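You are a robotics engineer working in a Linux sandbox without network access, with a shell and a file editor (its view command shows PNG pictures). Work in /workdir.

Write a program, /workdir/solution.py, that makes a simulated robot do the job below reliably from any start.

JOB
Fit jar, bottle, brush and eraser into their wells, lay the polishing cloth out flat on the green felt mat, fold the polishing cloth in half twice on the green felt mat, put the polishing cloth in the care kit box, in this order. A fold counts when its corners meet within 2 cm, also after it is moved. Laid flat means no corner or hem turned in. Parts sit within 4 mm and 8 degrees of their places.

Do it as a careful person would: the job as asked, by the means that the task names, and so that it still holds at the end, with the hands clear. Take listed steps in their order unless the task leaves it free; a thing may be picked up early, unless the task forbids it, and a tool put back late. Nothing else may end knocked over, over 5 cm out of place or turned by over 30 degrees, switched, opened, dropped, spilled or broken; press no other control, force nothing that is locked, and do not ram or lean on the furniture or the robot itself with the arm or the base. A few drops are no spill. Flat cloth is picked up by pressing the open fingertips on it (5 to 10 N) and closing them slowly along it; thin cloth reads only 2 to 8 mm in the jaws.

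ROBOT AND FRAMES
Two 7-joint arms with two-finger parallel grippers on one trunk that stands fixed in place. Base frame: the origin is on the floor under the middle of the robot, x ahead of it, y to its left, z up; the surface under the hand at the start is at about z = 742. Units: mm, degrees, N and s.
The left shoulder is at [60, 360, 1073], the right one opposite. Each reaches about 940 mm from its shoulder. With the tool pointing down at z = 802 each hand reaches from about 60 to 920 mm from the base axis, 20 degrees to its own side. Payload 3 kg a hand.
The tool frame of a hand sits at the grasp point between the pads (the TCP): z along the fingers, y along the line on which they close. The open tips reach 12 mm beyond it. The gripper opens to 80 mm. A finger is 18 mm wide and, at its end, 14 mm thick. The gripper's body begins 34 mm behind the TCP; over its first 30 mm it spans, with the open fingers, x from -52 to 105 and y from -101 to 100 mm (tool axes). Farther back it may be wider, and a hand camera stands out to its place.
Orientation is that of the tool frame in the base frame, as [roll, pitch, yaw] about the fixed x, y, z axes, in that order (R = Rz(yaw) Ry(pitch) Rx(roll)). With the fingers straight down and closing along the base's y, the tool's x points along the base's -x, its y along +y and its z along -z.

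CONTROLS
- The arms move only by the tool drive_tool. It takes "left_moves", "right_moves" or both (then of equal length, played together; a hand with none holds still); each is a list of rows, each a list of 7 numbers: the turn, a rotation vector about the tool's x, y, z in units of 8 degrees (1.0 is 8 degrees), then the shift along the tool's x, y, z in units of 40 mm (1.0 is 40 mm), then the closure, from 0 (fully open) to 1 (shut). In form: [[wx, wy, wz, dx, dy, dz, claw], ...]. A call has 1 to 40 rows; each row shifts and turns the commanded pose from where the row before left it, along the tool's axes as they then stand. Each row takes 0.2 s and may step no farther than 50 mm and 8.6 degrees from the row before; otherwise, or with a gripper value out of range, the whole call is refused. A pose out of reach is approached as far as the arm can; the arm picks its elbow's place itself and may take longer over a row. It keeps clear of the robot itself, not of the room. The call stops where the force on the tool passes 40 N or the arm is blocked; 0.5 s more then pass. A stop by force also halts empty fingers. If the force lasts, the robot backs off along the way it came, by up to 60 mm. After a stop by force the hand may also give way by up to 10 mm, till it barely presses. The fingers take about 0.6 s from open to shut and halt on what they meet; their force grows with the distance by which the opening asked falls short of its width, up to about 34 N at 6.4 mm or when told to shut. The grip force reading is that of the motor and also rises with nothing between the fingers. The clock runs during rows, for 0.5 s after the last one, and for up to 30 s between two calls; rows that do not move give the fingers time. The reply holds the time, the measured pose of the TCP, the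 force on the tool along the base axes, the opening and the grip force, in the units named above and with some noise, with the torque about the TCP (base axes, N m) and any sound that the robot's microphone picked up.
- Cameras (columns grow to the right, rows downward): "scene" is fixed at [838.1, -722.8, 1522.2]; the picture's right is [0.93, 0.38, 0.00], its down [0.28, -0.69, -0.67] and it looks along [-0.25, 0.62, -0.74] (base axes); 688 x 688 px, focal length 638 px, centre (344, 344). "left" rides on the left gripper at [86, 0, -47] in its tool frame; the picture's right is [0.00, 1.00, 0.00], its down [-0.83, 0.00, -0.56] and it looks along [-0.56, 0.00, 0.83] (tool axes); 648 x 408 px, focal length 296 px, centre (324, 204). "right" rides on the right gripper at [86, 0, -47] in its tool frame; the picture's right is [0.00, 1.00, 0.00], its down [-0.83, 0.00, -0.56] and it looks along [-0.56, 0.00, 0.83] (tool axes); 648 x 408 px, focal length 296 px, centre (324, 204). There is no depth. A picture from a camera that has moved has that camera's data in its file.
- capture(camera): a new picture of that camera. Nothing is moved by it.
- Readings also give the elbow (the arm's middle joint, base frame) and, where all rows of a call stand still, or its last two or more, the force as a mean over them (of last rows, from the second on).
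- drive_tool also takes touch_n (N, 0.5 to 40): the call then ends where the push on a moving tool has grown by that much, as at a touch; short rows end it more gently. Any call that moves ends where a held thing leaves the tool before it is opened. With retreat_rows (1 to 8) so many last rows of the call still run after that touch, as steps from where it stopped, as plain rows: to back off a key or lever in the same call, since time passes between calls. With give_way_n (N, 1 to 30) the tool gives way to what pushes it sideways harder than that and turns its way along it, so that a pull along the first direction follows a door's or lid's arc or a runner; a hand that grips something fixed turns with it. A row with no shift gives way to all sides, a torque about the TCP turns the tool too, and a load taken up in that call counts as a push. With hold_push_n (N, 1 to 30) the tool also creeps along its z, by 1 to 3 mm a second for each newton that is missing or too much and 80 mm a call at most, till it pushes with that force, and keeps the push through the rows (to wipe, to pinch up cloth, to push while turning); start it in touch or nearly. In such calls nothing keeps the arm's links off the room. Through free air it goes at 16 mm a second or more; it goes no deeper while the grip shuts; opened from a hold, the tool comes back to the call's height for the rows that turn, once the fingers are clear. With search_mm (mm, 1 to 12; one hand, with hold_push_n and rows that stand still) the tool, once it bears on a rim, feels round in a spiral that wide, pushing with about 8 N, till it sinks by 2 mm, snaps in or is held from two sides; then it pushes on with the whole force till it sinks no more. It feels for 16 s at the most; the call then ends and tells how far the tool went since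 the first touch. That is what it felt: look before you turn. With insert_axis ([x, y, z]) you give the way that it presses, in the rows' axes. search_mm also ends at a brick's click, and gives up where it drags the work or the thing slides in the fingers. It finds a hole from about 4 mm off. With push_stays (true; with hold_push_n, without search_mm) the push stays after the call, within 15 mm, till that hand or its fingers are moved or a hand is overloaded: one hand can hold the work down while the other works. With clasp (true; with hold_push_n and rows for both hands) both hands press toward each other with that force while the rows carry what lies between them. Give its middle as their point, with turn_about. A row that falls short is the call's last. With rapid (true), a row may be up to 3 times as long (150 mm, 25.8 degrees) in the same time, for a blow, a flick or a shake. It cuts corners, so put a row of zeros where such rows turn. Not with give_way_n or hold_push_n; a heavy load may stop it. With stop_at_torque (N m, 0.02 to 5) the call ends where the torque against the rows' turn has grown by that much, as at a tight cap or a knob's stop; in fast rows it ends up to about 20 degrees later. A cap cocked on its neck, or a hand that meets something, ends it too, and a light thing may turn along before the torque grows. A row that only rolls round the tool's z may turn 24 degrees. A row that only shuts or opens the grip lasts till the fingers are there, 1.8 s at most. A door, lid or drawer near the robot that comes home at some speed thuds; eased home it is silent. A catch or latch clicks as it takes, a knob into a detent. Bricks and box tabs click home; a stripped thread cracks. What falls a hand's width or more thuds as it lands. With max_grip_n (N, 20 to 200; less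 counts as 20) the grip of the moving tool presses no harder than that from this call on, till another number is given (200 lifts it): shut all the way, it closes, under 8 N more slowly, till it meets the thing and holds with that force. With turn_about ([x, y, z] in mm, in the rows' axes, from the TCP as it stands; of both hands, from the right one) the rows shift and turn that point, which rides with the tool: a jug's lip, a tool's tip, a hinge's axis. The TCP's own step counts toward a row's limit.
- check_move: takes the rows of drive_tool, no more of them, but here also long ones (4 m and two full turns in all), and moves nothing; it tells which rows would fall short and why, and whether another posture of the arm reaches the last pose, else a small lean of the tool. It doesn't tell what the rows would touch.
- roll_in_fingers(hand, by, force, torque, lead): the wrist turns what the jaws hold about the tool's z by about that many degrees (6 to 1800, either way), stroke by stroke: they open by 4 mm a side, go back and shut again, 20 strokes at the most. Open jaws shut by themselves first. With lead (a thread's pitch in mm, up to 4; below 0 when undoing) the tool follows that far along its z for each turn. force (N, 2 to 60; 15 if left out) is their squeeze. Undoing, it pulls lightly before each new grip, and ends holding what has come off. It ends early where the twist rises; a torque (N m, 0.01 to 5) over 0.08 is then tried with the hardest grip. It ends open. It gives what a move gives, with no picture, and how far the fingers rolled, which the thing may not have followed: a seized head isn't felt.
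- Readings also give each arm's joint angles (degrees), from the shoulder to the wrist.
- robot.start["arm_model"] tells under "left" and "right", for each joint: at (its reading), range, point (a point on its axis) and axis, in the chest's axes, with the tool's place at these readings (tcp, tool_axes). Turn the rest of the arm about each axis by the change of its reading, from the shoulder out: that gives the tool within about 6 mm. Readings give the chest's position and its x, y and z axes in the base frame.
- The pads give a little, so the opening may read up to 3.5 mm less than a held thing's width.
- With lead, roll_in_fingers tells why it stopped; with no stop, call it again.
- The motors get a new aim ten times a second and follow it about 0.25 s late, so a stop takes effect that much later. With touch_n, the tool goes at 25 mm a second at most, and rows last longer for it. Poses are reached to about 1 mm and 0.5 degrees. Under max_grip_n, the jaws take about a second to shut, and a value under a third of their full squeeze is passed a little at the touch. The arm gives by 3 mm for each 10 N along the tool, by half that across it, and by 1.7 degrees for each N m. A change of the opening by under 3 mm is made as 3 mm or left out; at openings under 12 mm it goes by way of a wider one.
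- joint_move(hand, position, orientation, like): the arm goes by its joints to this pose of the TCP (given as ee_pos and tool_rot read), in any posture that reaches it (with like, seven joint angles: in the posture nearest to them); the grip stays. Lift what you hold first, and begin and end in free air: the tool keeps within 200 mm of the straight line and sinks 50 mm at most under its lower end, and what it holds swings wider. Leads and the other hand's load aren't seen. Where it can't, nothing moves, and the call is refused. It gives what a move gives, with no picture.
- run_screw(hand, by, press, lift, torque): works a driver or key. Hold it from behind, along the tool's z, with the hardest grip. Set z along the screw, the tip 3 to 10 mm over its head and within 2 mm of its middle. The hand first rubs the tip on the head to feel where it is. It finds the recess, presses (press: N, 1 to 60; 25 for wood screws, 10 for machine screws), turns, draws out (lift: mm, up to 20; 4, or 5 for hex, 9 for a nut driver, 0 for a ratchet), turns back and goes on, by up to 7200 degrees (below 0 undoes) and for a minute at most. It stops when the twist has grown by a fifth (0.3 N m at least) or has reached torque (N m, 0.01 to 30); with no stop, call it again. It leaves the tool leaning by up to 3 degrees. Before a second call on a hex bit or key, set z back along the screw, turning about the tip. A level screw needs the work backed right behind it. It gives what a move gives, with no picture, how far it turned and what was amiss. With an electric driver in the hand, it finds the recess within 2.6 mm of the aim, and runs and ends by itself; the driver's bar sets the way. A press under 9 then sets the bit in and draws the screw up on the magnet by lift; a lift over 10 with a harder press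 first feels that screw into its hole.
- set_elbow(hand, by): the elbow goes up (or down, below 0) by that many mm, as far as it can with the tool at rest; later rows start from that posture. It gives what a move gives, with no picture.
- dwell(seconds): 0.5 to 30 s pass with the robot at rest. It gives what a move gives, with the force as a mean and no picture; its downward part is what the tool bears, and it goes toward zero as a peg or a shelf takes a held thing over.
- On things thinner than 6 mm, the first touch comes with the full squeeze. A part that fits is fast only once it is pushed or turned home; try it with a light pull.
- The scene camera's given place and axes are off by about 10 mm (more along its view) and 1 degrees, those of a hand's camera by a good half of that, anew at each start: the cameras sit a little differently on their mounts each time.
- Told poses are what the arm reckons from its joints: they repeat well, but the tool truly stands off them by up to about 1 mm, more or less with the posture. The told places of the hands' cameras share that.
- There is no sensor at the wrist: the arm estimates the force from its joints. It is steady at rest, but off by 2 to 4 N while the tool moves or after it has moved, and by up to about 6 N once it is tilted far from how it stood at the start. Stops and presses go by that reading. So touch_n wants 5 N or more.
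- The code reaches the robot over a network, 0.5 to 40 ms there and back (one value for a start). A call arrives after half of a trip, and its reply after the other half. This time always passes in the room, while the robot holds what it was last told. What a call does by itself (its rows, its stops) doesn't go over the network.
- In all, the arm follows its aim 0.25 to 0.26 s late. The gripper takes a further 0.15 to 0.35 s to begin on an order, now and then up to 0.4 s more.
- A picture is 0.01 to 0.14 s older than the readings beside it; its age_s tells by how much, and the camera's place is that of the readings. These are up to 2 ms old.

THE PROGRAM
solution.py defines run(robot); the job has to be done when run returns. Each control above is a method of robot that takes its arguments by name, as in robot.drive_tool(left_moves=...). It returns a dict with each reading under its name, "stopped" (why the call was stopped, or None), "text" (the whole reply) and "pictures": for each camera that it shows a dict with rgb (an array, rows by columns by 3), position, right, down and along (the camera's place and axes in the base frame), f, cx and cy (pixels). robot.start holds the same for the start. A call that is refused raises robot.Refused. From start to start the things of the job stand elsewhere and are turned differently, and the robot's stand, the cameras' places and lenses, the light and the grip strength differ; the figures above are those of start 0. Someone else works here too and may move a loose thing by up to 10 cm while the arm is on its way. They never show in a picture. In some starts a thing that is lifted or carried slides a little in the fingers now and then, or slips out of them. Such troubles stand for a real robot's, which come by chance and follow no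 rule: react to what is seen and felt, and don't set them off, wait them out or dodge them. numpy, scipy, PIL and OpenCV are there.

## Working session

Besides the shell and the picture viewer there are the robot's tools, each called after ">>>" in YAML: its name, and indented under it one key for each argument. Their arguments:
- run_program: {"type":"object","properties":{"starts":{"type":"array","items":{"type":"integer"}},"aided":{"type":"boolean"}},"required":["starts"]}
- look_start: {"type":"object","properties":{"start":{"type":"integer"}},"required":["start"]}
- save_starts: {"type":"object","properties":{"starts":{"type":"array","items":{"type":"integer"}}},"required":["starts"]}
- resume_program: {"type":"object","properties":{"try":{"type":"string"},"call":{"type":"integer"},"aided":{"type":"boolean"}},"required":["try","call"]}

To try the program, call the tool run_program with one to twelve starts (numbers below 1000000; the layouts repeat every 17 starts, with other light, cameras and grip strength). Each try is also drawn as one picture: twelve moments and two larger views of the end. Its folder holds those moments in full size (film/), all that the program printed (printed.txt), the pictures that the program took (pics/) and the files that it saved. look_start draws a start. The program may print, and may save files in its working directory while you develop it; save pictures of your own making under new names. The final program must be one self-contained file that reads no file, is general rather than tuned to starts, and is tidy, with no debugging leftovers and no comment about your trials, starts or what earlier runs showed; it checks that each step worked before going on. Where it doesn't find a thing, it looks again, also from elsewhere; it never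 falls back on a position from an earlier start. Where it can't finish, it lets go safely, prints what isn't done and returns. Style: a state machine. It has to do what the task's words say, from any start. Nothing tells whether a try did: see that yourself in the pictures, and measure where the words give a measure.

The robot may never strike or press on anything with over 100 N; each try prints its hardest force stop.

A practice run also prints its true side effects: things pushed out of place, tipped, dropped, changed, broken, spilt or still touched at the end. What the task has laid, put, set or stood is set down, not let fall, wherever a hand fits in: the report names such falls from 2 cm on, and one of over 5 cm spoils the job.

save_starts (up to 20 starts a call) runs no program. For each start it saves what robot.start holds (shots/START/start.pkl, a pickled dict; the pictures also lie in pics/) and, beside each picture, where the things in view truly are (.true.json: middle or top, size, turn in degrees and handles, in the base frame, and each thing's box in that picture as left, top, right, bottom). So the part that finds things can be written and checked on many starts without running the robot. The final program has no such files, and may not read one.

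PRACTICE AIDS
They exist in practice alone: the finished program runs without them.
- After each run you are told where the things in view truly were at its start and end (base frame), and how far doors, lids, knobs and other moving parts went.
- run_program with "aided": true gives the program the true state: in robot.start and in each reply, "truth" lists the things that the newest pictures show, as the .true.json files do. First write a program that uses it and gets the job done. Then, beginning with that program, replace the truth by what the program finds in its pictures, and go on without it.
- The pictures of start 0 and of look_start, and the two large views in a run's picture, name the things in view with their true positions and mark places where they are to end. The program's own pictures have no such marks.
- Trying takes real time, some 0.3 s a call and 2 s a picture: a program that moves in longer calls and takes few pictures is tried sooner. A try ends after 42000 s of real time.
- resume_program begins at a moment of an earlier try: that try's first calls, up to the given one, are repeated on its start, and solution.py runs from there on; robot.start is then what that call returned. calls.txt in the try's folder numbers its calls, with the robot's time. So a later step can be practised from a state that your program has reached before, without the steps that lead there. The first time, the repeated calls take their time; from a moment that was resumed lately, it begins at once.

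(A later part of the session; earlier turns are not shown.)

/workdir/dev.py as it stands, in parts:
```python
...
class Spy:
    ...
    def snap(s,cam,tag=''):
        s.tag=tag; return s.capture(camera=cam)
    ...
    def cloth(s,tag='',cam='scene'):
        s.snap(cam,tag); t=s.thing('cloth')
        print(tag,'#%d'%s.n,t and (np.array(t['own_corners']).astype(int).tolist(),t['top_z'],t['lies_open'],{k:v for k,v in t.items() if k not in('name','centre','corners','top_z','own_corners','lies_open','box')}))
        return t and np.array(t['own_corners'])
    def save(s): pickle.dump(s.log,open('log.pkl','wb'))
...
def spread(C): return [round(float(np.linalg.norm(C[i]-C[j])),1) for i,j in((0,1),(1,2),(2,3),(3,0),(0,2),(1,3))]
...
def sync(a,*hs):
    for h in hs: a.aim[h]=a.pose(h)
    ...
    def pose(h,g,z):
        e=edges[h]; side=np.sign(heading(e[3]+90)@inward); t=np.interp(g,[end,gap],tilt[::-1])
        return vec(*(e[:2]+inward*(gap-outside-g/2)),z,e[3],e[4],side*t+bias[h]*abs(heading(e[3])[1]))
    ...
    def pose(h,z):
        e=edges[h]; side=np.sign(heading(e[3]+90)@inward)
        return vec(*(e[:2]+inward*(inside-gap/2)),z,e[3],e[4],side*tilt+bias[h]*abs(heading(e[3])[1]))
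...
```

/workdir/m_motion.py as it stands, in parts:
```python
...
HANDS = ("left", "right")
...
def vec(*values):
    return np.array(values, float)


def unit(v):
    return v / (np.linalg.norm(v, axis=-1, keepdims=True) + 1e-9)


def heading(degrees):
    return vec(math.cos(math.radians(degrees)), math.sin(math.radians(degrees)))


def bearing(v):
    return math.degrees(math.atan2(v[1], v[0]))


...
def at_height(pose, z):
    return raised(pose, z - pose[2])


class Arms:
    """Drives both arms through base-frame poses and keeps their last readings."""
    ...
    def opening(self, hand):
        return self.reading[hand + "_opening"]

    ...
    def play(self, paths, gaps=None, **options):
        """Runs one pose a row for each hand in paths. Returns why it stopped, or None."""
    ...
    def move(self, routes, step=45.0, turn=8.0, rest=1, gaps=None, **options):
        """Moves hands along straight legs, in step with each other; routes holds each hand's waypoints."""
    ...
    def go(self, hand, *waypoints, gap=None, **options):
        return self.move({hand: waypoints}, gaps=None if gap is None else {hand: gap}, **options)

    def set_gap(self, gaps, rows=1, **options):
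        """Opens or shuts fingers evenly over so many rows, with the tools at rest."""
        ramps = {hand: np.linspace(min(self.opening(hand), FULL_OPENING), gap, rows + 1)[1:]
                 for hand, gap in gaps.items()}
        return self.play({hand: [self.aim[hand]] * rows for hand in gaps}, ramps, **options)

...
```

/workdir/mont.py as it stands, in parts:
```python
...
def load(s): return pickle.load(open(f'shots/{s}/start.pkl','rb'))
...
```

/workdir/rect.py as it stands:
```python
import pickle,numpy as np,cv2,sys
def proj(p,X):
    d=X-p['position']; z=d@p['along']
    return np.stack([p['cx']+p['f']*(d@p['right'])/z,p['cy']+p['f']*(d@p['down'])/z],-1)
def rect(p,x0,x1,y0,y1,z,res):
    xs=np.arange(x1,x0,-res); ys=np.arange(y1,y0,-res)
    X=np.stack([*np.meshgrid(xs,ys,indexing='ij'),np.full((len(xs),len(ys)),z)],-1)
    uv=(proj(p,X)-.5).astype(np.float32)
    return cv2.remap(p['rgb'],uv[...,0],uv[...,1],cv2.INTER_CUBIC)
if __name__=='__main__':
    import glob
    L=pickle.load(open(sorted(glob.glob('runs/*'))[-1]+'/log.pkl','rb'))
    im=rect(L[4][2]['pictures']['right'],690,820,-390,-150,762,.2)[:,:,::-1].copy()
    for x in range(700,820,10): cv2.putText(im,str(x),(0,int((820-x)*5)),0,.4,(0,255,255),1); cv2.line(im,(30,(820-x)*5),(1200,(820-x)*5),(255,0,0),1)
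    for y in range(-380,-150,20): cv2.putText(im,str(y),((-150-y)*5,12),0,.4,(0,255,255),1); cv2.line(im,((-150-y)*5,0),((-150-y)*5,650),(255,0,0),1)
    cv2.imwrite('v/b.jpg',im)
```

View /workdir/v/a.jpg

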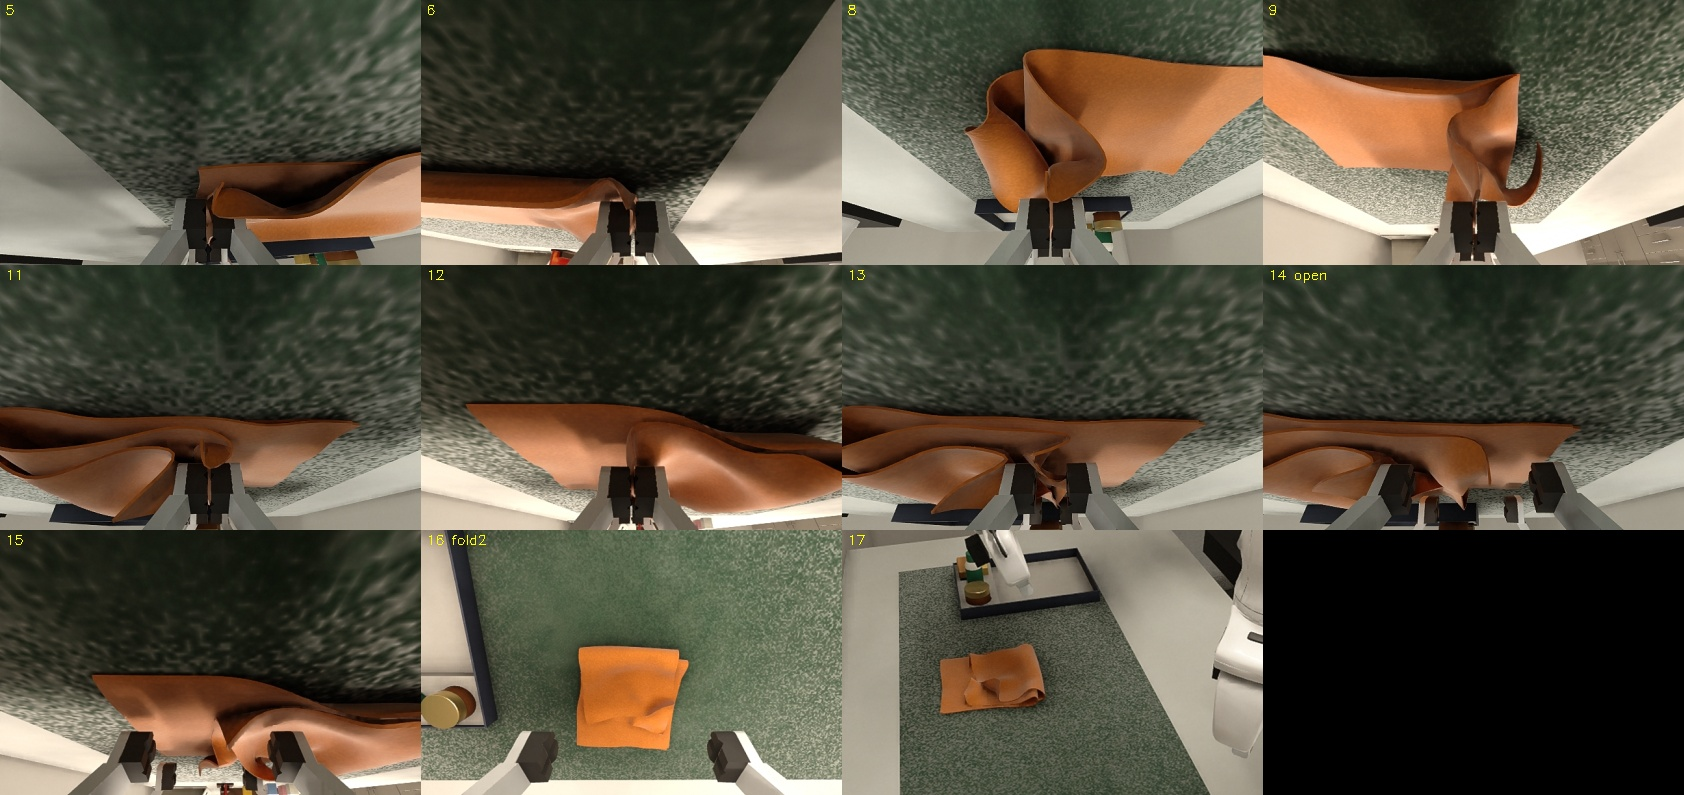

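```bash
cd /workdir; ls; cat m_head.py m_motion.py
```

```text
__pycache__
dev.py
geo.py
lib0.py
m_head.py
m_motion.py
mont.py
pics
rect.py
runs
shots
solution.py
start0
v
vw.py
import math

import cv2
import numpy as np
from scipy import ndimage
from scipy.optimize import least_squares
from scipy.spatial.transform import Rotation

# ---------------------------------------------------------------------------
# Poses and motion
#
# A pose is [x, y, z, yaw, pitch, roll]. All zero angles: fingers down, closing
# along the base's y, camera on the robot's side. Pitch swings the fingertips
# away from the camera, roll swings them to the left.
# ---------------------------------------------------------------------------

HANDS = ("left", "right")
FINGERS_DOWN = np.diag([-1.0, 1.0, -1.0])
FULL_OPENING = 80.0
TIP_LENGTH = 12.0
UP = np.array([0.0, 0.0, 1.0])


def vec(*values):
    return np.array(values, float)


def unit(v):
    return v / (np.linalg.norm(v, axis=-1, keepdims=True) + 1e-9)


def heading(degrees):
    return vec(math.cos(math.radians(degrees)), math.sin(math.radians(degrees)))


def bearing(v):
    return math.degrees(math.atan2(v[1], v[0]))


def wrap(degrees, period=360.0):
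    return (degrees + period / 2) % period - period / 2


def turned(yaw, pitch=0.0, roll=0.0):
    return Rotation.from_euler("ZYX", [yaw, -pitch, roll], degrees=True).as_matrix()


def tool_axes(pose):
    return turned(*pose[3:]) @ FINGERS_DOWN


def pose_from(position, axes, near_yaw):
    yaw, pitch, roll = Rotation.from_matrix(axes @ FINGERS_DOWN).as_euler("ZYX", degrees=True)
    return vec(*position, near_yaw + wrap(yaw - near_yaw), -pitch, roll)


def raised(pose, by):
    return pose + vec(0, 0, by, 0, 0, 0)


def at_height(pose, z):
    return raised(pose, z - pose[2])


class Arms:
    """Drives both arms through base-frame poses and keeps their last readings."""

    def __init__(self, robot):
        self.robot = robot
        self.reading = robot.start
        self.aim = {hand: np.zeros(6) for hand in HANDS}
        self.aim = {hand: self.pose(hand) for hand in HANDS}
        self.gap = {hand: self.opening(hand) for hand in HANDS}

    def pose(self, hand):
        axes = Rotation.from_euler("xyz", self.reading[hand + "_tool_rot"], degrees=True).as_matrix()
        return pose_from(self.reading[hand + "_ee_pos"], axes, self.aim[hand][3])

    def opening(self, hand):
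        return self.reading[hand + "_opening"]

    def force(self, hand):
        return np.array(self.reading[hand + "_force"], float)

    def rows(self, start, poses, gaps):
        rows = []
        for pose, gap in zip(poses, gaps):
            axes = tool_axes(start)
            turn = Rotation.from_matrix(axes.T @ tool_axes(pose)).as_rotvec(degrees=True) / 8
            shift = axes.T @ (pose[:3] - start[:3]) / 40
            rows.append([*turn.tolist(), *shift.tolist(), float(np.clip(1 - gap / FULL_OPENING, 0, 1))])
            start = pose
        return rows

    def play(self, paths, gaps=None, **options):
        """Runs one pose a row for each hand in paths. Returns why it stopped, or None."""
        count = len(next(iter(paths.values())))
        gaps = {hand: np.broadcast_to((gaps or {}).get(hand, self.gap[hand]), count) for hand in paths}
        for first in range(0, count, 40):
            part = slice(first, first + 40)
            moves = {hand + "_moves": self.rows(self.aim[hand], paths[hand][part], gaps[hand][part])
                     for hand in paths}
            self.reading = self.robot.drive_tool(**moves, **options)
            stopped = self.reading["stopped"]
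            for hand in paths:
                self.aim[hand] = np.array(paths[hand][part][-1], float)
                self.gap[hand] = float(gaps[hand][part][-1])
                if stopped or "hold_push_n" in options:
                    self.aim[hand] = self.pose(hand)
                    self.aim[hand][2] -= 0.3 * max(0.0, self.force(hand)[2])
            if stopped:
                return stopped
        return None

    def move(self, routes, step=45.0, turn=8.0, rest=1, gaps=None, **options):
        """Moves hands along straight legs, in step with each other; routes holds each hand's waypoints."""
        routes = {hand: np.vstack([self.aim[hand], route]) for hand, route in routes.items()}
        paths = {hand: [] for hand in routes}
        for leg in range(len(next(iter(routes.values()))) - 1):
            changes = [route[leg + 1] - route[leg] for route in routes.values()]
            count = max(max(np.linalg.norm(c[:3]) / step, np.linalg.norm(c[3:]) / turn) for c in changes)
            count = math.ceil(count - 1e-6)
            for hand, route in routes.items():
                paths[hand] += list(np.linspace(route[leg], route[leg + 1], count + 1)[1:])
        for hand, path in paths.items():
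            path += [routes[hand][-1]] * (rest if path else max(rest, 1))
        return self.play(paths, gaps, **options)

    def go(self, hand, *waypoints, gap=None, **options):
        return self.move({hand: waypoints}, gaps=None if gap is None else {hand: gap}, **options)

    def set_gap(self, gaps, rows=1, **options):
        """Opens or shuts fingers evenly over so many rows, with the tools at rest."""
        ramps = {hand: np.linspace(min(self.opening(hand), FULL_OPENING), gap, rows + 1)[1:]
                 for hand, gap in gaps.items()}
        return self.play({hand: [self.aim[hand]] * rows for hand in gaps}, ramps, **options)

    def home_in(self, hand, pose, point=(0, 0, 0), tolerance=0.25, tries=5):
        """Corrects the aim until a point (tool frame) of the measured pose is over its place at pose."""
        wanted = pose[:3] + tool_axes(pose) @ point
        for _ in range(tries):
            now = self.pose(hand)
            miss = vec(*(wanted - now[:3] - tool_axes(now) @ point), *(pose[3:] - now[3:]))
            if np.linalg.norm(miss[:2]) < tolerance and abs(miss[3]) < 0.4:
                break
            self.go(hand, self.aim[hand] + miss * vec(1, 1, 0.5, 0.8, 0.3, 0.3), rest=1)
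        return np.linalg.norm(miss[:2])


SHOULDERS = {"left": vec(60, 360, 1073), "right": vec(60, -360, 1073)}
WRIST_REACH = 706.0
YAW_RANGE = {"left": (-195.0, 105.0), "right": (-105.0, 195.0)}


def reach_margin(hand, pose):
    """How far (mm) the wrist is from full stretch; negative too where the last joint runs out."""
    along = tool_axes(pose)[:, 2]
    outward = pose[:3] - 207 * along - SHOULDERS[hand]
    wrist = outward - 88 * unit(outward - along * (outward @ along))
    low, high = YAW_RANGE[hand]
    twist = pose[3] - bearing(outward)
    return min(WRIST_REACH - np.linalg.norm(wrist), 2 * (twist - low), 2 * (high - twist))
```

```bash
cd /workdir; cat dev.py; cat vw.py; cat runs/024_start10/solution.py; cat runs/024_start10/printed.txt
```

```text
import pickle,time
exec(open('/workdir/m_head.py').read()); exec(open('/workdir/m_motion.py').read())
class Spy:
    def __init__(s,robot,quiet=False):
        s.r=robot; s.start=robot.start; s.Refused=robot.Refused; s.log=[]; s.n=0; s.truth=robot.start.get('truth'); s.last=robot.start; s.quiet=quiet; s.tag=''
        s.f=open('trace.txt','w')
        for c in robot.start.get('pictures',{}): s.log.append(('start',c,dict(robot.start)))
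    def __getattr__(s,name):
        def f(**k):
            t=time.time(); r=getattr(s.r,name)(**k); s.n+=1
            if 'truth' in r: s.truth=r['truth']
            if 'clock' in r:
                s.last=r
                hs=[h for h in HANDS if h+'_moves' in k or k.get('hand')==h]
                line='#%d t=%.1f real %.0f n=%d %s %s'%(s.n,r['clock'],time.time()-t,len(k.get('left_moves') or k.get('right_moves') or []),{a:b for a,b in k.items() if 'moves' not in a} or '',r['stopped'] or '')
                for h in hs: line+=' | %s %s %s F%s T%s o%.1f g%.0f'%(h[0],r[h+'_ee_pos'],r[h+'_tool_rot'],r[h+'_force'],r[h+'_torque'],r[h+'_opening'],r[h+'_grip_force'])
                extra=[l for l in r['text'].split('\n') if not l.startswith(('left','right','clock','chest','stopped')) or ' hand' in l[:12]]
                print(line,*extra,file=s.f,flush=True)
            if name=='capture':
                s.log.append((s.tag,k['camera'],{**s.last,**r})); print('#%d pic %d %s %s'%(s.n,len(s.log)-1,k['camera'],s.tag),file=s.f,flush=True)
            return r
        return f
    def snap(s,cam,tag=''):
        s.tag=tag; return s.capture(camera=cam)
    def thing(s,name):
        return next((t for t in s.truth if name in t['name'] and 'centre' in t),None)
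    def cloth(s,tag='',cam='scene'):
        s.snap(cam,tag); t=s.thing('cloth')
        print(tag,'#%d'%s.n,t and (np.array(t['own_corners']).astype(int).tolist(),t['top_z'],t['lies_open'],{k:v for k,v in t.items() if k not in('name','centre','corners','top_z','own_corners','lies_open','box')}))
        return t and np.array(t['own_corners'])
    def save(s): pickle.dump(s.log,open('log.pkl','wb'))
def pinch(a,poses,gap=28,force=7,grip=200,low=760,high=820,still=3,rows=3):
    if high: a.move({h:[at_height(p,high),at_height(p,790)] for h,p in poses.items()},gaps={h:gap for h in poses},step=45,rest=0)
    a.move({h:[at_height(p,low+abs(p[4])*.1)] for h,p in poses.items()},step=15,rest=0)
    g=[gap]*still+list(np.linspace(gap,0,rows+1)[1:])
    a.play({h:[a.aim[h]]*len(g) for h in poses},{h:g for h in poses},hold_push_n=force,max_grip_n=grip)
    print('pinch',{h:(a.opening(h),a.pose(h)[2].round(1).item()) for h in poses})
def over(a,r,tag,xy=(700,50)):
    a.move({'left':[vec(xy[0]-20,xy[1],1050,0,-22,0)]},gaps={'left':80}); return r.cloth(tag,'left')
def press(a,poses,gap=80,force=5,high=820):
    a.move({h:[at_height(p,high),at_height(p,780)] for h,p in poses.items()},gaps={h:gap for h in poses},rest=0)
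    a.move({h:[at_height(p,759+abs(p[4])*.08)] for h,p in poses.items()},step=12,rest=0)
    a.play({h:[a.aim[h]]*3 for h in poses},hold_push_n=force)
def slide(a,poses,force=5,step=25):
    a.move({h:[at_height(p,a.aim[h][2])] for h,p in poses.items()},step=step,turn=5,rest=0,hold_push_n=force)
def lift(a,*hs,by=60): a.move({h:[raised(a.aim[h],by)] for h in hs},step=30,rest=0)
def sides(C): return [round(float(np.linalg.norm(C[i]-C[(i+1)%4])),1) for i in range(4)]
def spread(C): return [round(float(np.linalg.norm(C[i]-C[j])),1) for i,j in((0,1),(1,2),(2,3),(3,0),(0,2),(1,3))]
def gather(a,h,P,shift,gap=44,force=10,rows=10,low=760,grip=200):
    """P: pose at touch; shift: xy travel of the TCP while closing"""
    a.go(h,at_height(P,800),gap=gap,rest=0)
    a.go(h,at_height(P,low),step=15,rest=0)
    a.play({h:[a.aim[h]]*4},hold_push_n=force)
    P=at_height(P,a.aim[h][2])
    a.play({h:list(np.linspace(P,P+vec(*shift,0,0,0,0),rows+1)[1:])},{h:np.linspace(gap,0,rows+1)[1:]},hold_push_n=force,max_grip_n=grip)
    a.set_gap({h:0}); print('gather',a.opening(h),a.pose(h).round(1))
def sync(a,*hs):
    for h in hs: a.aim[h]=a.pose(h)
def gather2(a,poses,gap=80,force=12,rows=12,low=761,grip=200):
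    a.move({h:[at_height(p,low+abs(p[4])*.08)] for h,p in poses.items()},step=15,rest=0,gaps={h:gap for h in poses})
    a.play({h:[a.aim[h]]*4 for h in poses},hold_push_n=force)
    for _ in range(4):
        g=max(a.opening(h) for h in poses); n=max(1,round(rows*g/gap))
        if not a.play({h:[a.aim[h]]*(n+1) for h in poses},{h:[*np.linspace(min(a.opening(h),80),0,n+1)[1:],0] for h in poses},hold_push_n=force,max_grip_n=grip): break
    print('gather',{h:(a.opening(h),a.pose(h).round(1).tolist()) for h in poses})
def gather2(a,poses,gap=80,force=12,rows=8,low=761,end=16):
    a.move({h:[at_height(p,low+abs(p[4])*.08)] for h,p in poses.items()},step=15,rest=0,gaps={h:gap for h in poses})
    a.play({h:[a.aim[h]]*4 for h in poses},hold_push_n=force)
    for _ in range(4):
        g=max(a.opening(h) for h in poses); n=round(rows*(g-end)/(gap-end))
        if n<1 or not a.play({h:[a.aim[h]]*n for h in poses},{h:np.linspace(min(a.opening(h),80),end,n+1)[1:] for h in poses},hold_push_n=force): break
    for _ in range(3):
        a.play({h:[a.aim[h]]*2 for h in poses},{h:0 for h in poses},hold_push_n=force)
        if min(a.reading[h+'_grip_force'] for h in poses)>28: break
    print('gather',{h:(a.opening(h),a.reading[h+'_grip_force'],a.pose(h).round(1).tolist()) for h in poses})
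def gather3(a,r,poses,gap=80,force=16,stages=((60,3),(40,3),(16,3)),low=761):
    a.move({h:[at_height(p,low+abs(p[4])*.08)] for h,p in poses.items()},step=15,rest=1,gaps={h:gap for h in poses})
    a.play({h:[a.aim[h]]*5 for h in poses},hold_push_n=force)
    for g,n in stages:
        a.set_gap({h:g for h in poses},rows=n)
        if r: r.cloth(str(g))
    a.set_gap({h:0 for h in poses})
    print('gather',{h:(a.opening(h),a.reading[h+'_grip_force'],a.pose(h).round(1).tolist()) for h in poses})
def scoop(a,r,edges,inward,gap=56,outside=8,force=8,tilt=(2.2,5),rows=6,end=14,low=761,bias={'left':-.3,'right':.2}):
    """edges: pose at the edge for each hand; inward: xy unit vector into the cloth"""
    def pose(h,g,z):
        e=edges[h]; side=np.sign(heading(e[3]+90)@inward); t=np.interp(g,[end,gap],tilt[::-1])
        return vec(*(e[:2]+inward*(gap-outside-g/2)),z,e[3],e[4],side*t+bias[h]*abs(heading(e[3])[1]))
    a.move({h:[pose(h,gap,790)] for h in edges},gaps={h:gap for h in edges},step=25)
    a.move({h:[pose(h,gap,low+abs(edges[h][4])*.08)] for h in edges},step=15)
    a.play({h:[a.aim[h]]*4 for h in edges},hold_push_n=force)
    if r: [r.snap(h,'pressed') for h in edges]
    for _ in range(4):
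        g=max(a.opening(h) for h in edges); n=round(rows*(g-end)/(gap-end))
        G=np.linspace(g,end,n+1)[1:]
        if n<1 or not a.play({h:[pose(h,x,a.aim[h][2]) for x in G] for h in edges},{h:G for h in edges},hold_push_n=force): break
    if r: [r.cloth('nearly',h) for h in edges]
    a.play({h:[a.aim[h]]*2 for h in edges},{h:0 for h in edges},hold_push_n=force)
    print('scoop',{h:(a.opening(h),a.reading[h+'_grip_force'],a.pose(h).round(1).tolist()) for h in edges})
def scoop(a,r,edges,inward,inside=44,outside=10,force=7,tilt=3,rows=5,end=16,low=761,bias={'left':-.3,'right':.2}):
    gap=inside+outside
    def pose(h,z):
        e=edges[h]; side=np.sign(heading(e[3]+90)@inward)
        return vec(*(e[:2]+inward*(inside-gap/2)),z,e[3],e[4],side*tilt+bias[h]*abs(heading(e[3])[1]))
    a.move({h:[pose(h,790)] for h in edges},gaps={h:gap for h in edges},step=25)
    a.move({h:[pose(h,low+abs(edges[h][4])*.08)] for h in edges},step=15)
    a.play({h:[a.aim[h]]*4 for h in edges},hold_push_n=force)
    if r: [r.snap(h,'pressed') for h in edges]
    if rows: a.set_gap({h:end for h in edges},rows=rows)
    if r: [r.cloth('nearly',h) for h in edges]
    a.set_gap({h:0 for h in edges})
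    print('scoop',{h:(a.opening(h),a.reading[h+'_grip_force'],a.pose(h).round(1).tolist()) for h in edges})
def scoop(a,r,edges,inward,inside=30,outside=10,force=4,tilt=3,low=761,ease=0):
    gap=inside+outside
    def pose(h,z):
        e=edges[h]; side=np.sign(heading(e[3]+90)@inward)
        return vec(*(e[:2]+inward*(inside-gap/2)),z,e[3],e[4],side*tilt)
    a.move({h:[pose(h,790)] for h in edges},gaps={h:gap for h in edges},step=25)
    a.move({h:[pose(h,low+abs(edges[h][4])*.08)] for h in edges},step=15)
    a.play({h:[a.aim[h]]*5 for h in edges},hold_push_n=force)
    a.move({h:[raised(a.aim[h],.3*force+ease)] for h in edges})
    if r: [r.snap(h,'pressed') for h in edges]
    a.set_gap({h:0 for h in edges})
    if max(a.opening(h) for h in edges)>9: a.set_gap({h:0 for h in edges})
    print('scoop',{h:(a.opening(h),a.reading[h+'_grip_force'],a.pose(h).round(1).tolist()) for h in edges})
import pickle,numpy as np,cv2,sys,glob
from rect import rect
def grid(ims,cols,out,scale=1,labels=None):
    h=max(i.shape[0] for i in ims); w=max(i.shape[1] for i in ims); T=[]
    for k,i in enumerate(ims):
        c=np.zeros((h,w,3),np.uint8); c[:i.shape[0],:i.shape[1]]=i
        if scale!=1: c=cv2.resize(c,None,fx=scale,fy=scale,interpolation=cv2.INTER_AREA if scale<1 else cv2.INTER_CUBIC)
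        if labels: cv2.putText(c,str(labels[k]),(5,14),0,.45,(0,255,255),1)
        T.append(c)
    while len(T)%cols: T.append(T[0]*0)
    cv2.imwrite(out,np.vstack([np.hstack(T[i:i+cols]) for i in range(0,len(T),cols)]))
def crop(p):
    from rect import proj
    if p['rgb'].shape[0]<600: return p['rgb']
    u=proj(p,np.array([[670,20,800.]]))[0]; x=int(np.clip(u[0]-270,0,688-540)); y=int(np.clip(u[1]-170,0,688-340))
    return cv2.resize(p['rgb'][y:y+340,x:x+540],(648,408),interpolation=cv2.INTER_CUBIC)
if __name__=='__main__':
    d=sys.argv[1]
    if d=='-': d=sorted(glob.glob('runs/*'))[-1]
    L=pickle.load(open(d+'/log.pkl','rb'))
    cols=int(sys.argv[2]); sc=float(sys.argv[3]); sel=sys.argv[4:]
    L=[(i,l) for i,l in enumerate(L) if (not sel and l[0]!='start') or l[1] in sel or str(i) in sel]
    grid([crop(l[2]['pictures'][l[1]])[:,:,::-1] for i,l in L],cols,'v/a.jpg',sc,[f'{i} {l[0]}' for i,l in L])
exec(open('/workdir/dev.py').read())
def run(robot):
    r=Spy(robot); a=Arms(r)
    try:
        C=r.cloth('0')[:,:2]
        L=(C[0]+C[3])/2; R=(C[1]+C[2])/2; u=unit(L-R); d=vec(-u[1],u[0]); yaw=bearing(u)-90
        M=(L+R)/2+u*2
        P={'left':vec(*(M+d*22),0,yaw-180,20,-.6),'right':vec(*(M+d*127),0,yaw,20,.4)}
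        gather3(a,r,P,force=16); r.cloth('pinched'); r.snap('left'); r.snap('right')
        P={h:vec(*a.pose(h)[:3],*P[h][3:]) for h in HANDS}
        def both(*pts,**k): a.move({h:[vec(*(P[h][:2]+u*s),z,*P[h][3:]) for s,z in pts] for h in HANDS},**k)
        both((0,800),step=20); sync(a,*HANDS); r.cloth('800')
        both((0,860),(-30,900),(-80,905),step=25,rest=2); r.cloth('hang'); r.snap('left'); r.snap('right')
        both((-70,885),(-20,860),(10,840),(55,800),(80,782),(95,772),step=15,rest=0); r.cloth('down'); r.snap('left')
        a.set_gap({h:40 for h in HANDS},rows=1); both((115,820),step=20)
        a.move({'left':[vec(500,400,950,-45,0,0)],'right':[vec(580,-80,900,80,10,0)]},gaps={'left':80,'right':80})
        a.go('right',vec(600,0,950,0,-20,0),gap=80); print(spread(r.cloth('fold2','right'))); r.snap('scene')
    finally: r.save()
0 #1 ([[533, 75, 743], [837, 62, 745], [832, 66, 746], [527, 77, 745]], 763.0, 0.51, {})
60 #5 ([[545, 74, 743], [829, 60, 744], [825, 60, 746], [543, 75, 746]], 767.0, 0.46, {})
40 #7 ([[555, 75, 743], [818, 62, 744], [815, 62, 746], [554, 77, 746]], 773.0, 0.45, {})
16 #9 ([[562, 76, 743], [813, 62, 745], [808, 63, 745], [563, 77, 745]], 780.0, 0.42, {})
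gather {'left': (3.6, 43.1, [682.0, 43.3, 759.5, -92.4, 20.1, 0.0]), 'right': (8.8, 34.3, [678.2, -49.9, 761.3, 88.4, 20.2, -0.0])}
pinched #11 ([[560, 72, 743], [813, 65, 747], [795, 72, 745], [567, 74, 745]], 782.0, 0.41, {})
800 #15 ([[568, 63, 743], [799, 71, 747], [780, 77, 745], [579, 64, 745]], 823.0, 0.38, {})
hang #17 ([[757, 57, 760], [793, 61, 759], [783, 69, 778], [746, 60, 775]], 928.0, 0.12, {})
down #21 ([[707, 59, 743], [719, 72, 746], [698, 81, 745], [686, 64, 743]], 796.0, 0.25, {})
fold2 #27 ([[707, 59, 743], [719, 72, 746], [699, 81, 745], [686, 63, 743]], 780.0, 0.3, {})
[17.9, 22.0, 22.3, 21.4, 23.5, 34.3]
```

```bash
cd /workdir; ls runs | tail -3; cat runs/024_start10/trace.txt | cut -c1-330 | head -16; cat > solution.py <<'E'
exec(open('/workdir/dev.py').read())
import os
def run(robot):
    r=Spy(robot); a=Arms(r); print(os.getcwd())
    try: n=int(os.path.basename(os.getcwd())[:3])
    except Exception: n=29
    gap,force,grip={29:(80,16,200),30:(80,9,200),31:(80,22,30)}[n]
    try:
        C=r.cloth('0')[:,:2]
        L=(C[0]+C[3])/2; R=(C[1]+C[2])/2; u=unit(L-R); d=vec(-u[1],u[0]); yaw=bearing(u)-90
        M=(L+R)/2+u*2
        P={'left':vec(*(M+d*20),0,yaw-180,20,-.6*force/16),'right':vec(*(M+d*122),0,yaw,20,.4*force/16)}
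        a.move({h:[at_height(p,762.5)] for h,p in P.items()},step=15,rest=1,gaps={h:gap for h in P})
        a.play({h:[a.aim[h]]*5 for h in P},hold_push_n=force)
        a.play({h:[a.aim[h]]*2 for h in P},{h:0 for h in P},hold_push_n=force,max_grip_n=grip)
        r.cloth('pinched'); r.snap('left'); r.snap('right')
        P={h:vec(*a.pose(h)[:3],*P[h][3:]) for h in HANDS}
        def both(*pts,**k): a.move({h:[vec(*(P[h][:2]+u*s),z,*P[h][3:]) for s,z in pts] for h in HANDS},**k)
        both((0,800),step=20); sync(a,*HANDS); r.cloth('800'); print(a.opening('left'),a.opening('right'))
    finally: r.save()
E
```

```text
026_start10
027_start10
028_start10
#1 pic 1 scene 0
#2 t=274.9 real 9 n=4   | l [679.6, 47.4, 763.3] [-179.3, 20.1, 87.7] F[1.1, 1.0, -0.5] T[-0.1, -0.01, 0.08] o79.8 g0 | r [675.6, -56.5, 762.4] [179.6, 19.9, -92.3] F[0.9, -1.4, -0.1] T[0.39, 0.11, 0.04] o79.8 g0
#3 t=276.5 real 14 n=5 {'hold_push_n': 16}  | l [681.7, 44.7, 759.1] [-180.0, 19.9, 87.7] F[-3.6, 3.2, 15.9] T[0.15, -0.18, 0.19] o79.6 g0 | r [676.9, -52.5, 758.4] [180.0, 19.8, -92.2] F[0.2, -5.9, 14.8] T[0.04, 0.1, 0.09] o79.8 g0
#4 t=279.3 real 28 n=3   | l [682.3, 43.4, 759.1] [-180.0, 20.0, 87.8] F[0.3, -0.6, 15.5] T[0.21, 0.0, 0.14] o59.6 g0 | r [676.8, -50.9, 758.3] [-180.0, 20.1, -92.2] F[0.3, -2.7, 14.9] T[0.16, 0.17, -0.05] o59.2 g0
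#5 pic 2 scene 60
#6 t=282.1 real 31 n=3   | l [682.1, 43.2, 759.1] [-180.0, 20.2, 87.7] F[0.7, -0.7, 15.5] T[0.11, -0.02, 0.13] o39.8 g0 | r [677.1, -50.7, 758.3] [180.0, 20.5, -91.7] F[1.4, -1.0, 15.6] T[0.07, 0.15, -0.1] o39.4 g0
#7 pic 3 scene 40
#8 t=284.2 real 27 n=3  stopped in row 2 (right hand): the held thing left the tool; the commanded pose is now the measured one | l [682.5, 43.1, 759.5] [-179.8, 20.1, 87.6] F[-1.5, 0.3, 4.1] T[-0.01, -0.03, 0.11] o20.6 g0 | r [677.6, -50.9, 758.9] [-180.0, 20.2, -91.6] F[2.2, -1.0, 2.3] T[0.18, 0.12, -0.07] o24.4 g0
#9 pic 4 scene 16
#10 t=286.2 real 26 n=1   | l [682.0, 43.3, 759.5] [-180.0, 20.1, 87.6] F[0.7, -1.2, 1.9] T[0.12, -0.12, 0.06] o3.6 g43 | r [678.2, -49.9, 761.3] [-180.0, 20.2, -91.6] F[-0.6, -0.6, 9.2] T[0.14, 0.25, -0.15] o8.8 g34
#11 pic 5 scene pinched
#12 pic 6 left 
#13 pic 7 right 
#14 t=287.6 real 17 n=4   | l [681.1, 43.1, 800.2] [-179.5, 20.0, 87.9] F[1.4, -0.6, -1.9] T[-0.07, 0.12, 0.08] o3.6 g43 | r [678.3, -49.7, 799.9] [179.5, 20.3, -92.3] F[1.8, -2.2, 0.1] T[0.38, 0.18, -0.1] o3.4 g11
#15 pic 8 scene 800
#16 t=290.2 real 30 n=10   | l [761.6, 40.8, 905.2] [-179.5, 20.0, 87.4] F[0.6, -0.8, -0.5] T[-0.05, 0.1, 0.11] o3.6 g44 | r [758.6, -52.9, 904.5] [179.4, 19.8, -92.4] F[2.2, -1.5, 0.9] T[0.19, 0.21, -0.02] o3.4 g11
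```

>>> resume_program:
  try: "022_start10"
  call: 191
  aided: true

```text
start 10: the program ran to its end; ended at 284 s after 9 calls; force stops 0; side effects: care cloth is still touched; picture: runs/029_start10/film.png
truly, at the start (base frame, mm): shoe cream jar middle [737.0, -102.0, 763.0], turned 55.0 degrees; sole wash bottle middle [649.0, -152.0, 788.0], turned -33.0 degrees; polish brush middle [583.0, -143.0, 760.0], turned -86.0 degrees; suede eraser middle [587.0, -61.0, 758.0], turned -165.0 degrees; polishing cloth middle [727.0, 243.0, 753.0], its own corners [[623.0, 332.0, 744.0], [550.0, 220.0, 743.0], [834.0, 187.0, 743.0], [899.0, 280.0, 749.0]], 39% lying open; green felt mat top [710.0, -15.0, 742.0], turned 90.0 degrees; care kit box top [616.0, -320.0, 746.0], turned -90.0 degrees; care kit box middle [655.0, -320.0, 755.0], turned -90.0 degrees
truly, at the end (base frame, mm): shoe cream jar middle [758.0, -256.0, 771.0], turned 28.0 degrees; sole wash bottle middle [757.0, -312.0, 796.0], turned -44.0 degrees; polish brush middle [775.0, -378.0, 768.0], turned -90.0 degrees; suede eraser middle [734.0, -379.0, 766.0], turned -90.0 degrees; polishing cloth middle [682.0, 1.0, 759.0], its own corners [[583.0, 80.0, 743.0], [802.0, 64.0, 747.0], [781.0, 75.0, 744.0], [580.0, 83.0, 745.0]], 38% lying open; green felt mat top [710.0, -15.0, 742.0], turned 90.0 degrees; care kit box middle [655.0, -321.0, 755.0], turned -90.0 degrees
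/workdir/runs/029_start10
0 #1 ([[533, 75, 743], [837, 62, 745], [832, 66, 746], [527, 77, 745]], 763.0, 0.51, {})
pinched #5 ([[571, 77, 743], [810, 67, 746], [795, 76, 745], [568, 79, 745]], 781.0, 0.39, {})
800 #9 ([[583, 80, 743], [802, 64, 747], [781, 75, 744], [580, 83, 745]], 817.0, 0.38, {})
3.6 3.2
```

```bash
cd /workdir; cat runs/029_start10/trace.txt | cut -c1-330; python3 vw.py - 2 1 scene left right; python3 - <<'E'
import pickle,cv2,numpy as np
from vw import *
L=pickle.load(open('runs/029_start10/log.pkl','rb'))
print([(i,l[0],l[1]) for i,l in enumerate(L)])
E
```

```text
#1 pic 1 scene 0
#2 t=275.0 real 6 n=4   | l [680.4, 49.5, 763.2] [-179.3, 20.0, 87.7] F[1.2, 0.9, -0.7] T[-0.12, -0.04, 0.05] o79.8 g0 | r [675.9, -51.4, 762.2] [179.6, 19.9, -92.3] F[0.8, -1.6, -0.4] T[0.36, 0.11, 0.04] o79.8 g0
#3 t=276.5 real 11 n=5 {'hold_push_n': 16}  | l [681.6, 47.2, 759.1] [-180.0, 19.9, 87.7] F[-3.6, 3.7, 14.7] T[0.1, -0.27, 0.19] o79.6 g0 | r [676.8, -47.5, 758.4] [180.0, 19.8, -92.2] F[-2.9, -5.5, 15.3] T[0.02, 0.05, 0.02] o79.8 g0
#4 t=282.2 real 56 n=2 {'hold_push_n': 16, 'max_grip_n': 200}  | l [682.0, 43.7, 759.2] [179.8, 20.3, 87.6] F[-0.2, -2.5, 17.5] T[0.1, 0.04, 0.08] o3.6 g43 | r [678.0, -45.6, 758.3] [-179.9, 20.4, -92.0] F[1.5, -2.9, 15.9] T[0.25, 0.28, -0.08] o6.4 g8
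#5 pic 2 scene pinched
#6 pic 3 left 
#7 pic 4 right 
#8 t=284.1 real 18 n=4   | l [680.0, 43.8, 793.6] [-178.9, 19.6, 87.7] F[0.5, -1.9, -0.7] T[0.1, -0.09, -0.02] o3.6 g43 | r [676.0, -46.6, 795.6] [179.0, 20.1, -92.3] F[1.2, -0.7, -0.4] T[0.32, 0.22, -0.13] o3.2 g43
#9 pic 5 scene 800
[(0, 'start', 'scene'), (1, '0', 'scene'), (2, 'pinched', 'scene'), (3, '', 'left'), (4, '', 'right'), (5, '800', 'scene')]
```

View /workdir/v/a.jpg

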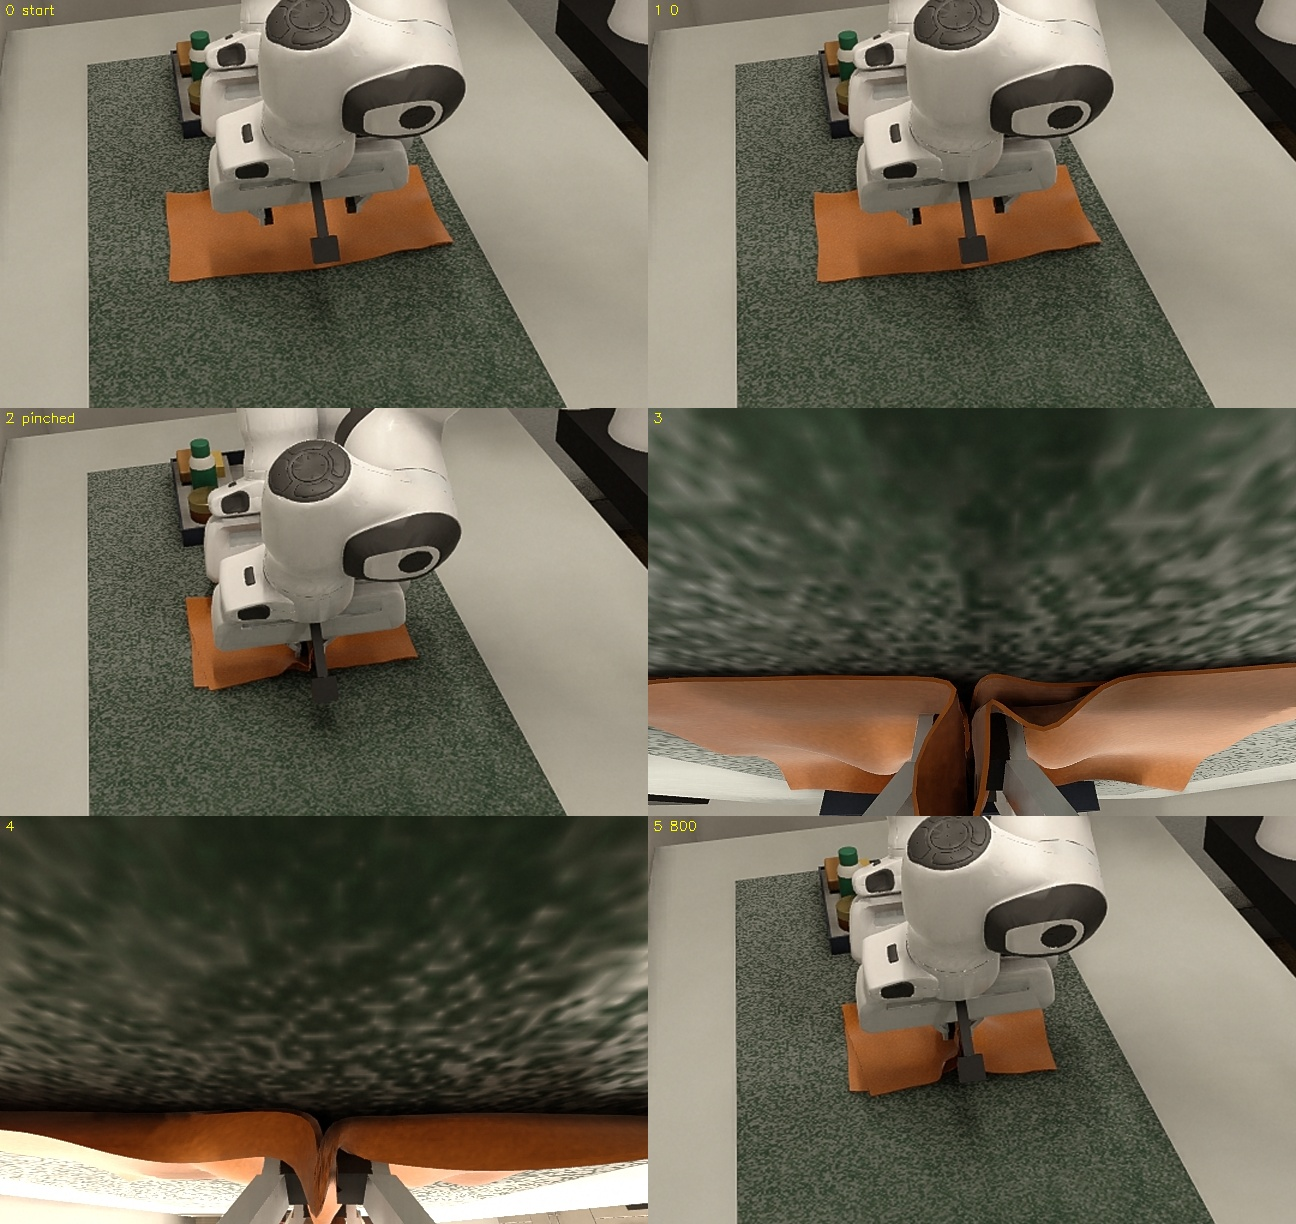

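```bash
cd /workdir; tail -2 runs/029_start10/calls.txt | cut -c1-150; cat > solution.py <<'E'
exec(open('/workdir/dev.py').read())
def run(robot):
    r=Spy(robot); a=Arms(r)
    try:
        u=heading(177.7)
        P={h:a.pose(h) for h in HANDS}
        for h in HANDS: P[h][4:]=20,0; a.gap[h]=0
        def both(*pts,**k): a.move({h:[vec(*(P[h][:2]+u*s),z,*P[h][3:]) for s,z in pts] for h in HANDS},**k)
        both((0,860),(-30,900),(-80,905),step=25,rest=2); r.cloth('hang'); r.snap('left'); r.snap('right')
        both((-70,885),(-20,860),(10,840),(55,800),(80,782),(95,772),step=15,rest=0); r.cloth('down'); r.snap('left')
        a.set_gap({h:40 for h in HANDS},rows=1); both((115,820),step=20)
        a.move({'left':[vec(500,400,950,-45,0,0)],'right':[vec(580,-80,900,80,10,0)]},gaps={'left':80,'right':80})
        a.go('right',vec(600,0,950,0,-20,0),gap=80); print(spread(r.cloth('fold2','right'))); r.snap('scene')
    finally: r.save()
E
```

```text
199 284.1 s drive_tool
200 284.1 s capture
```

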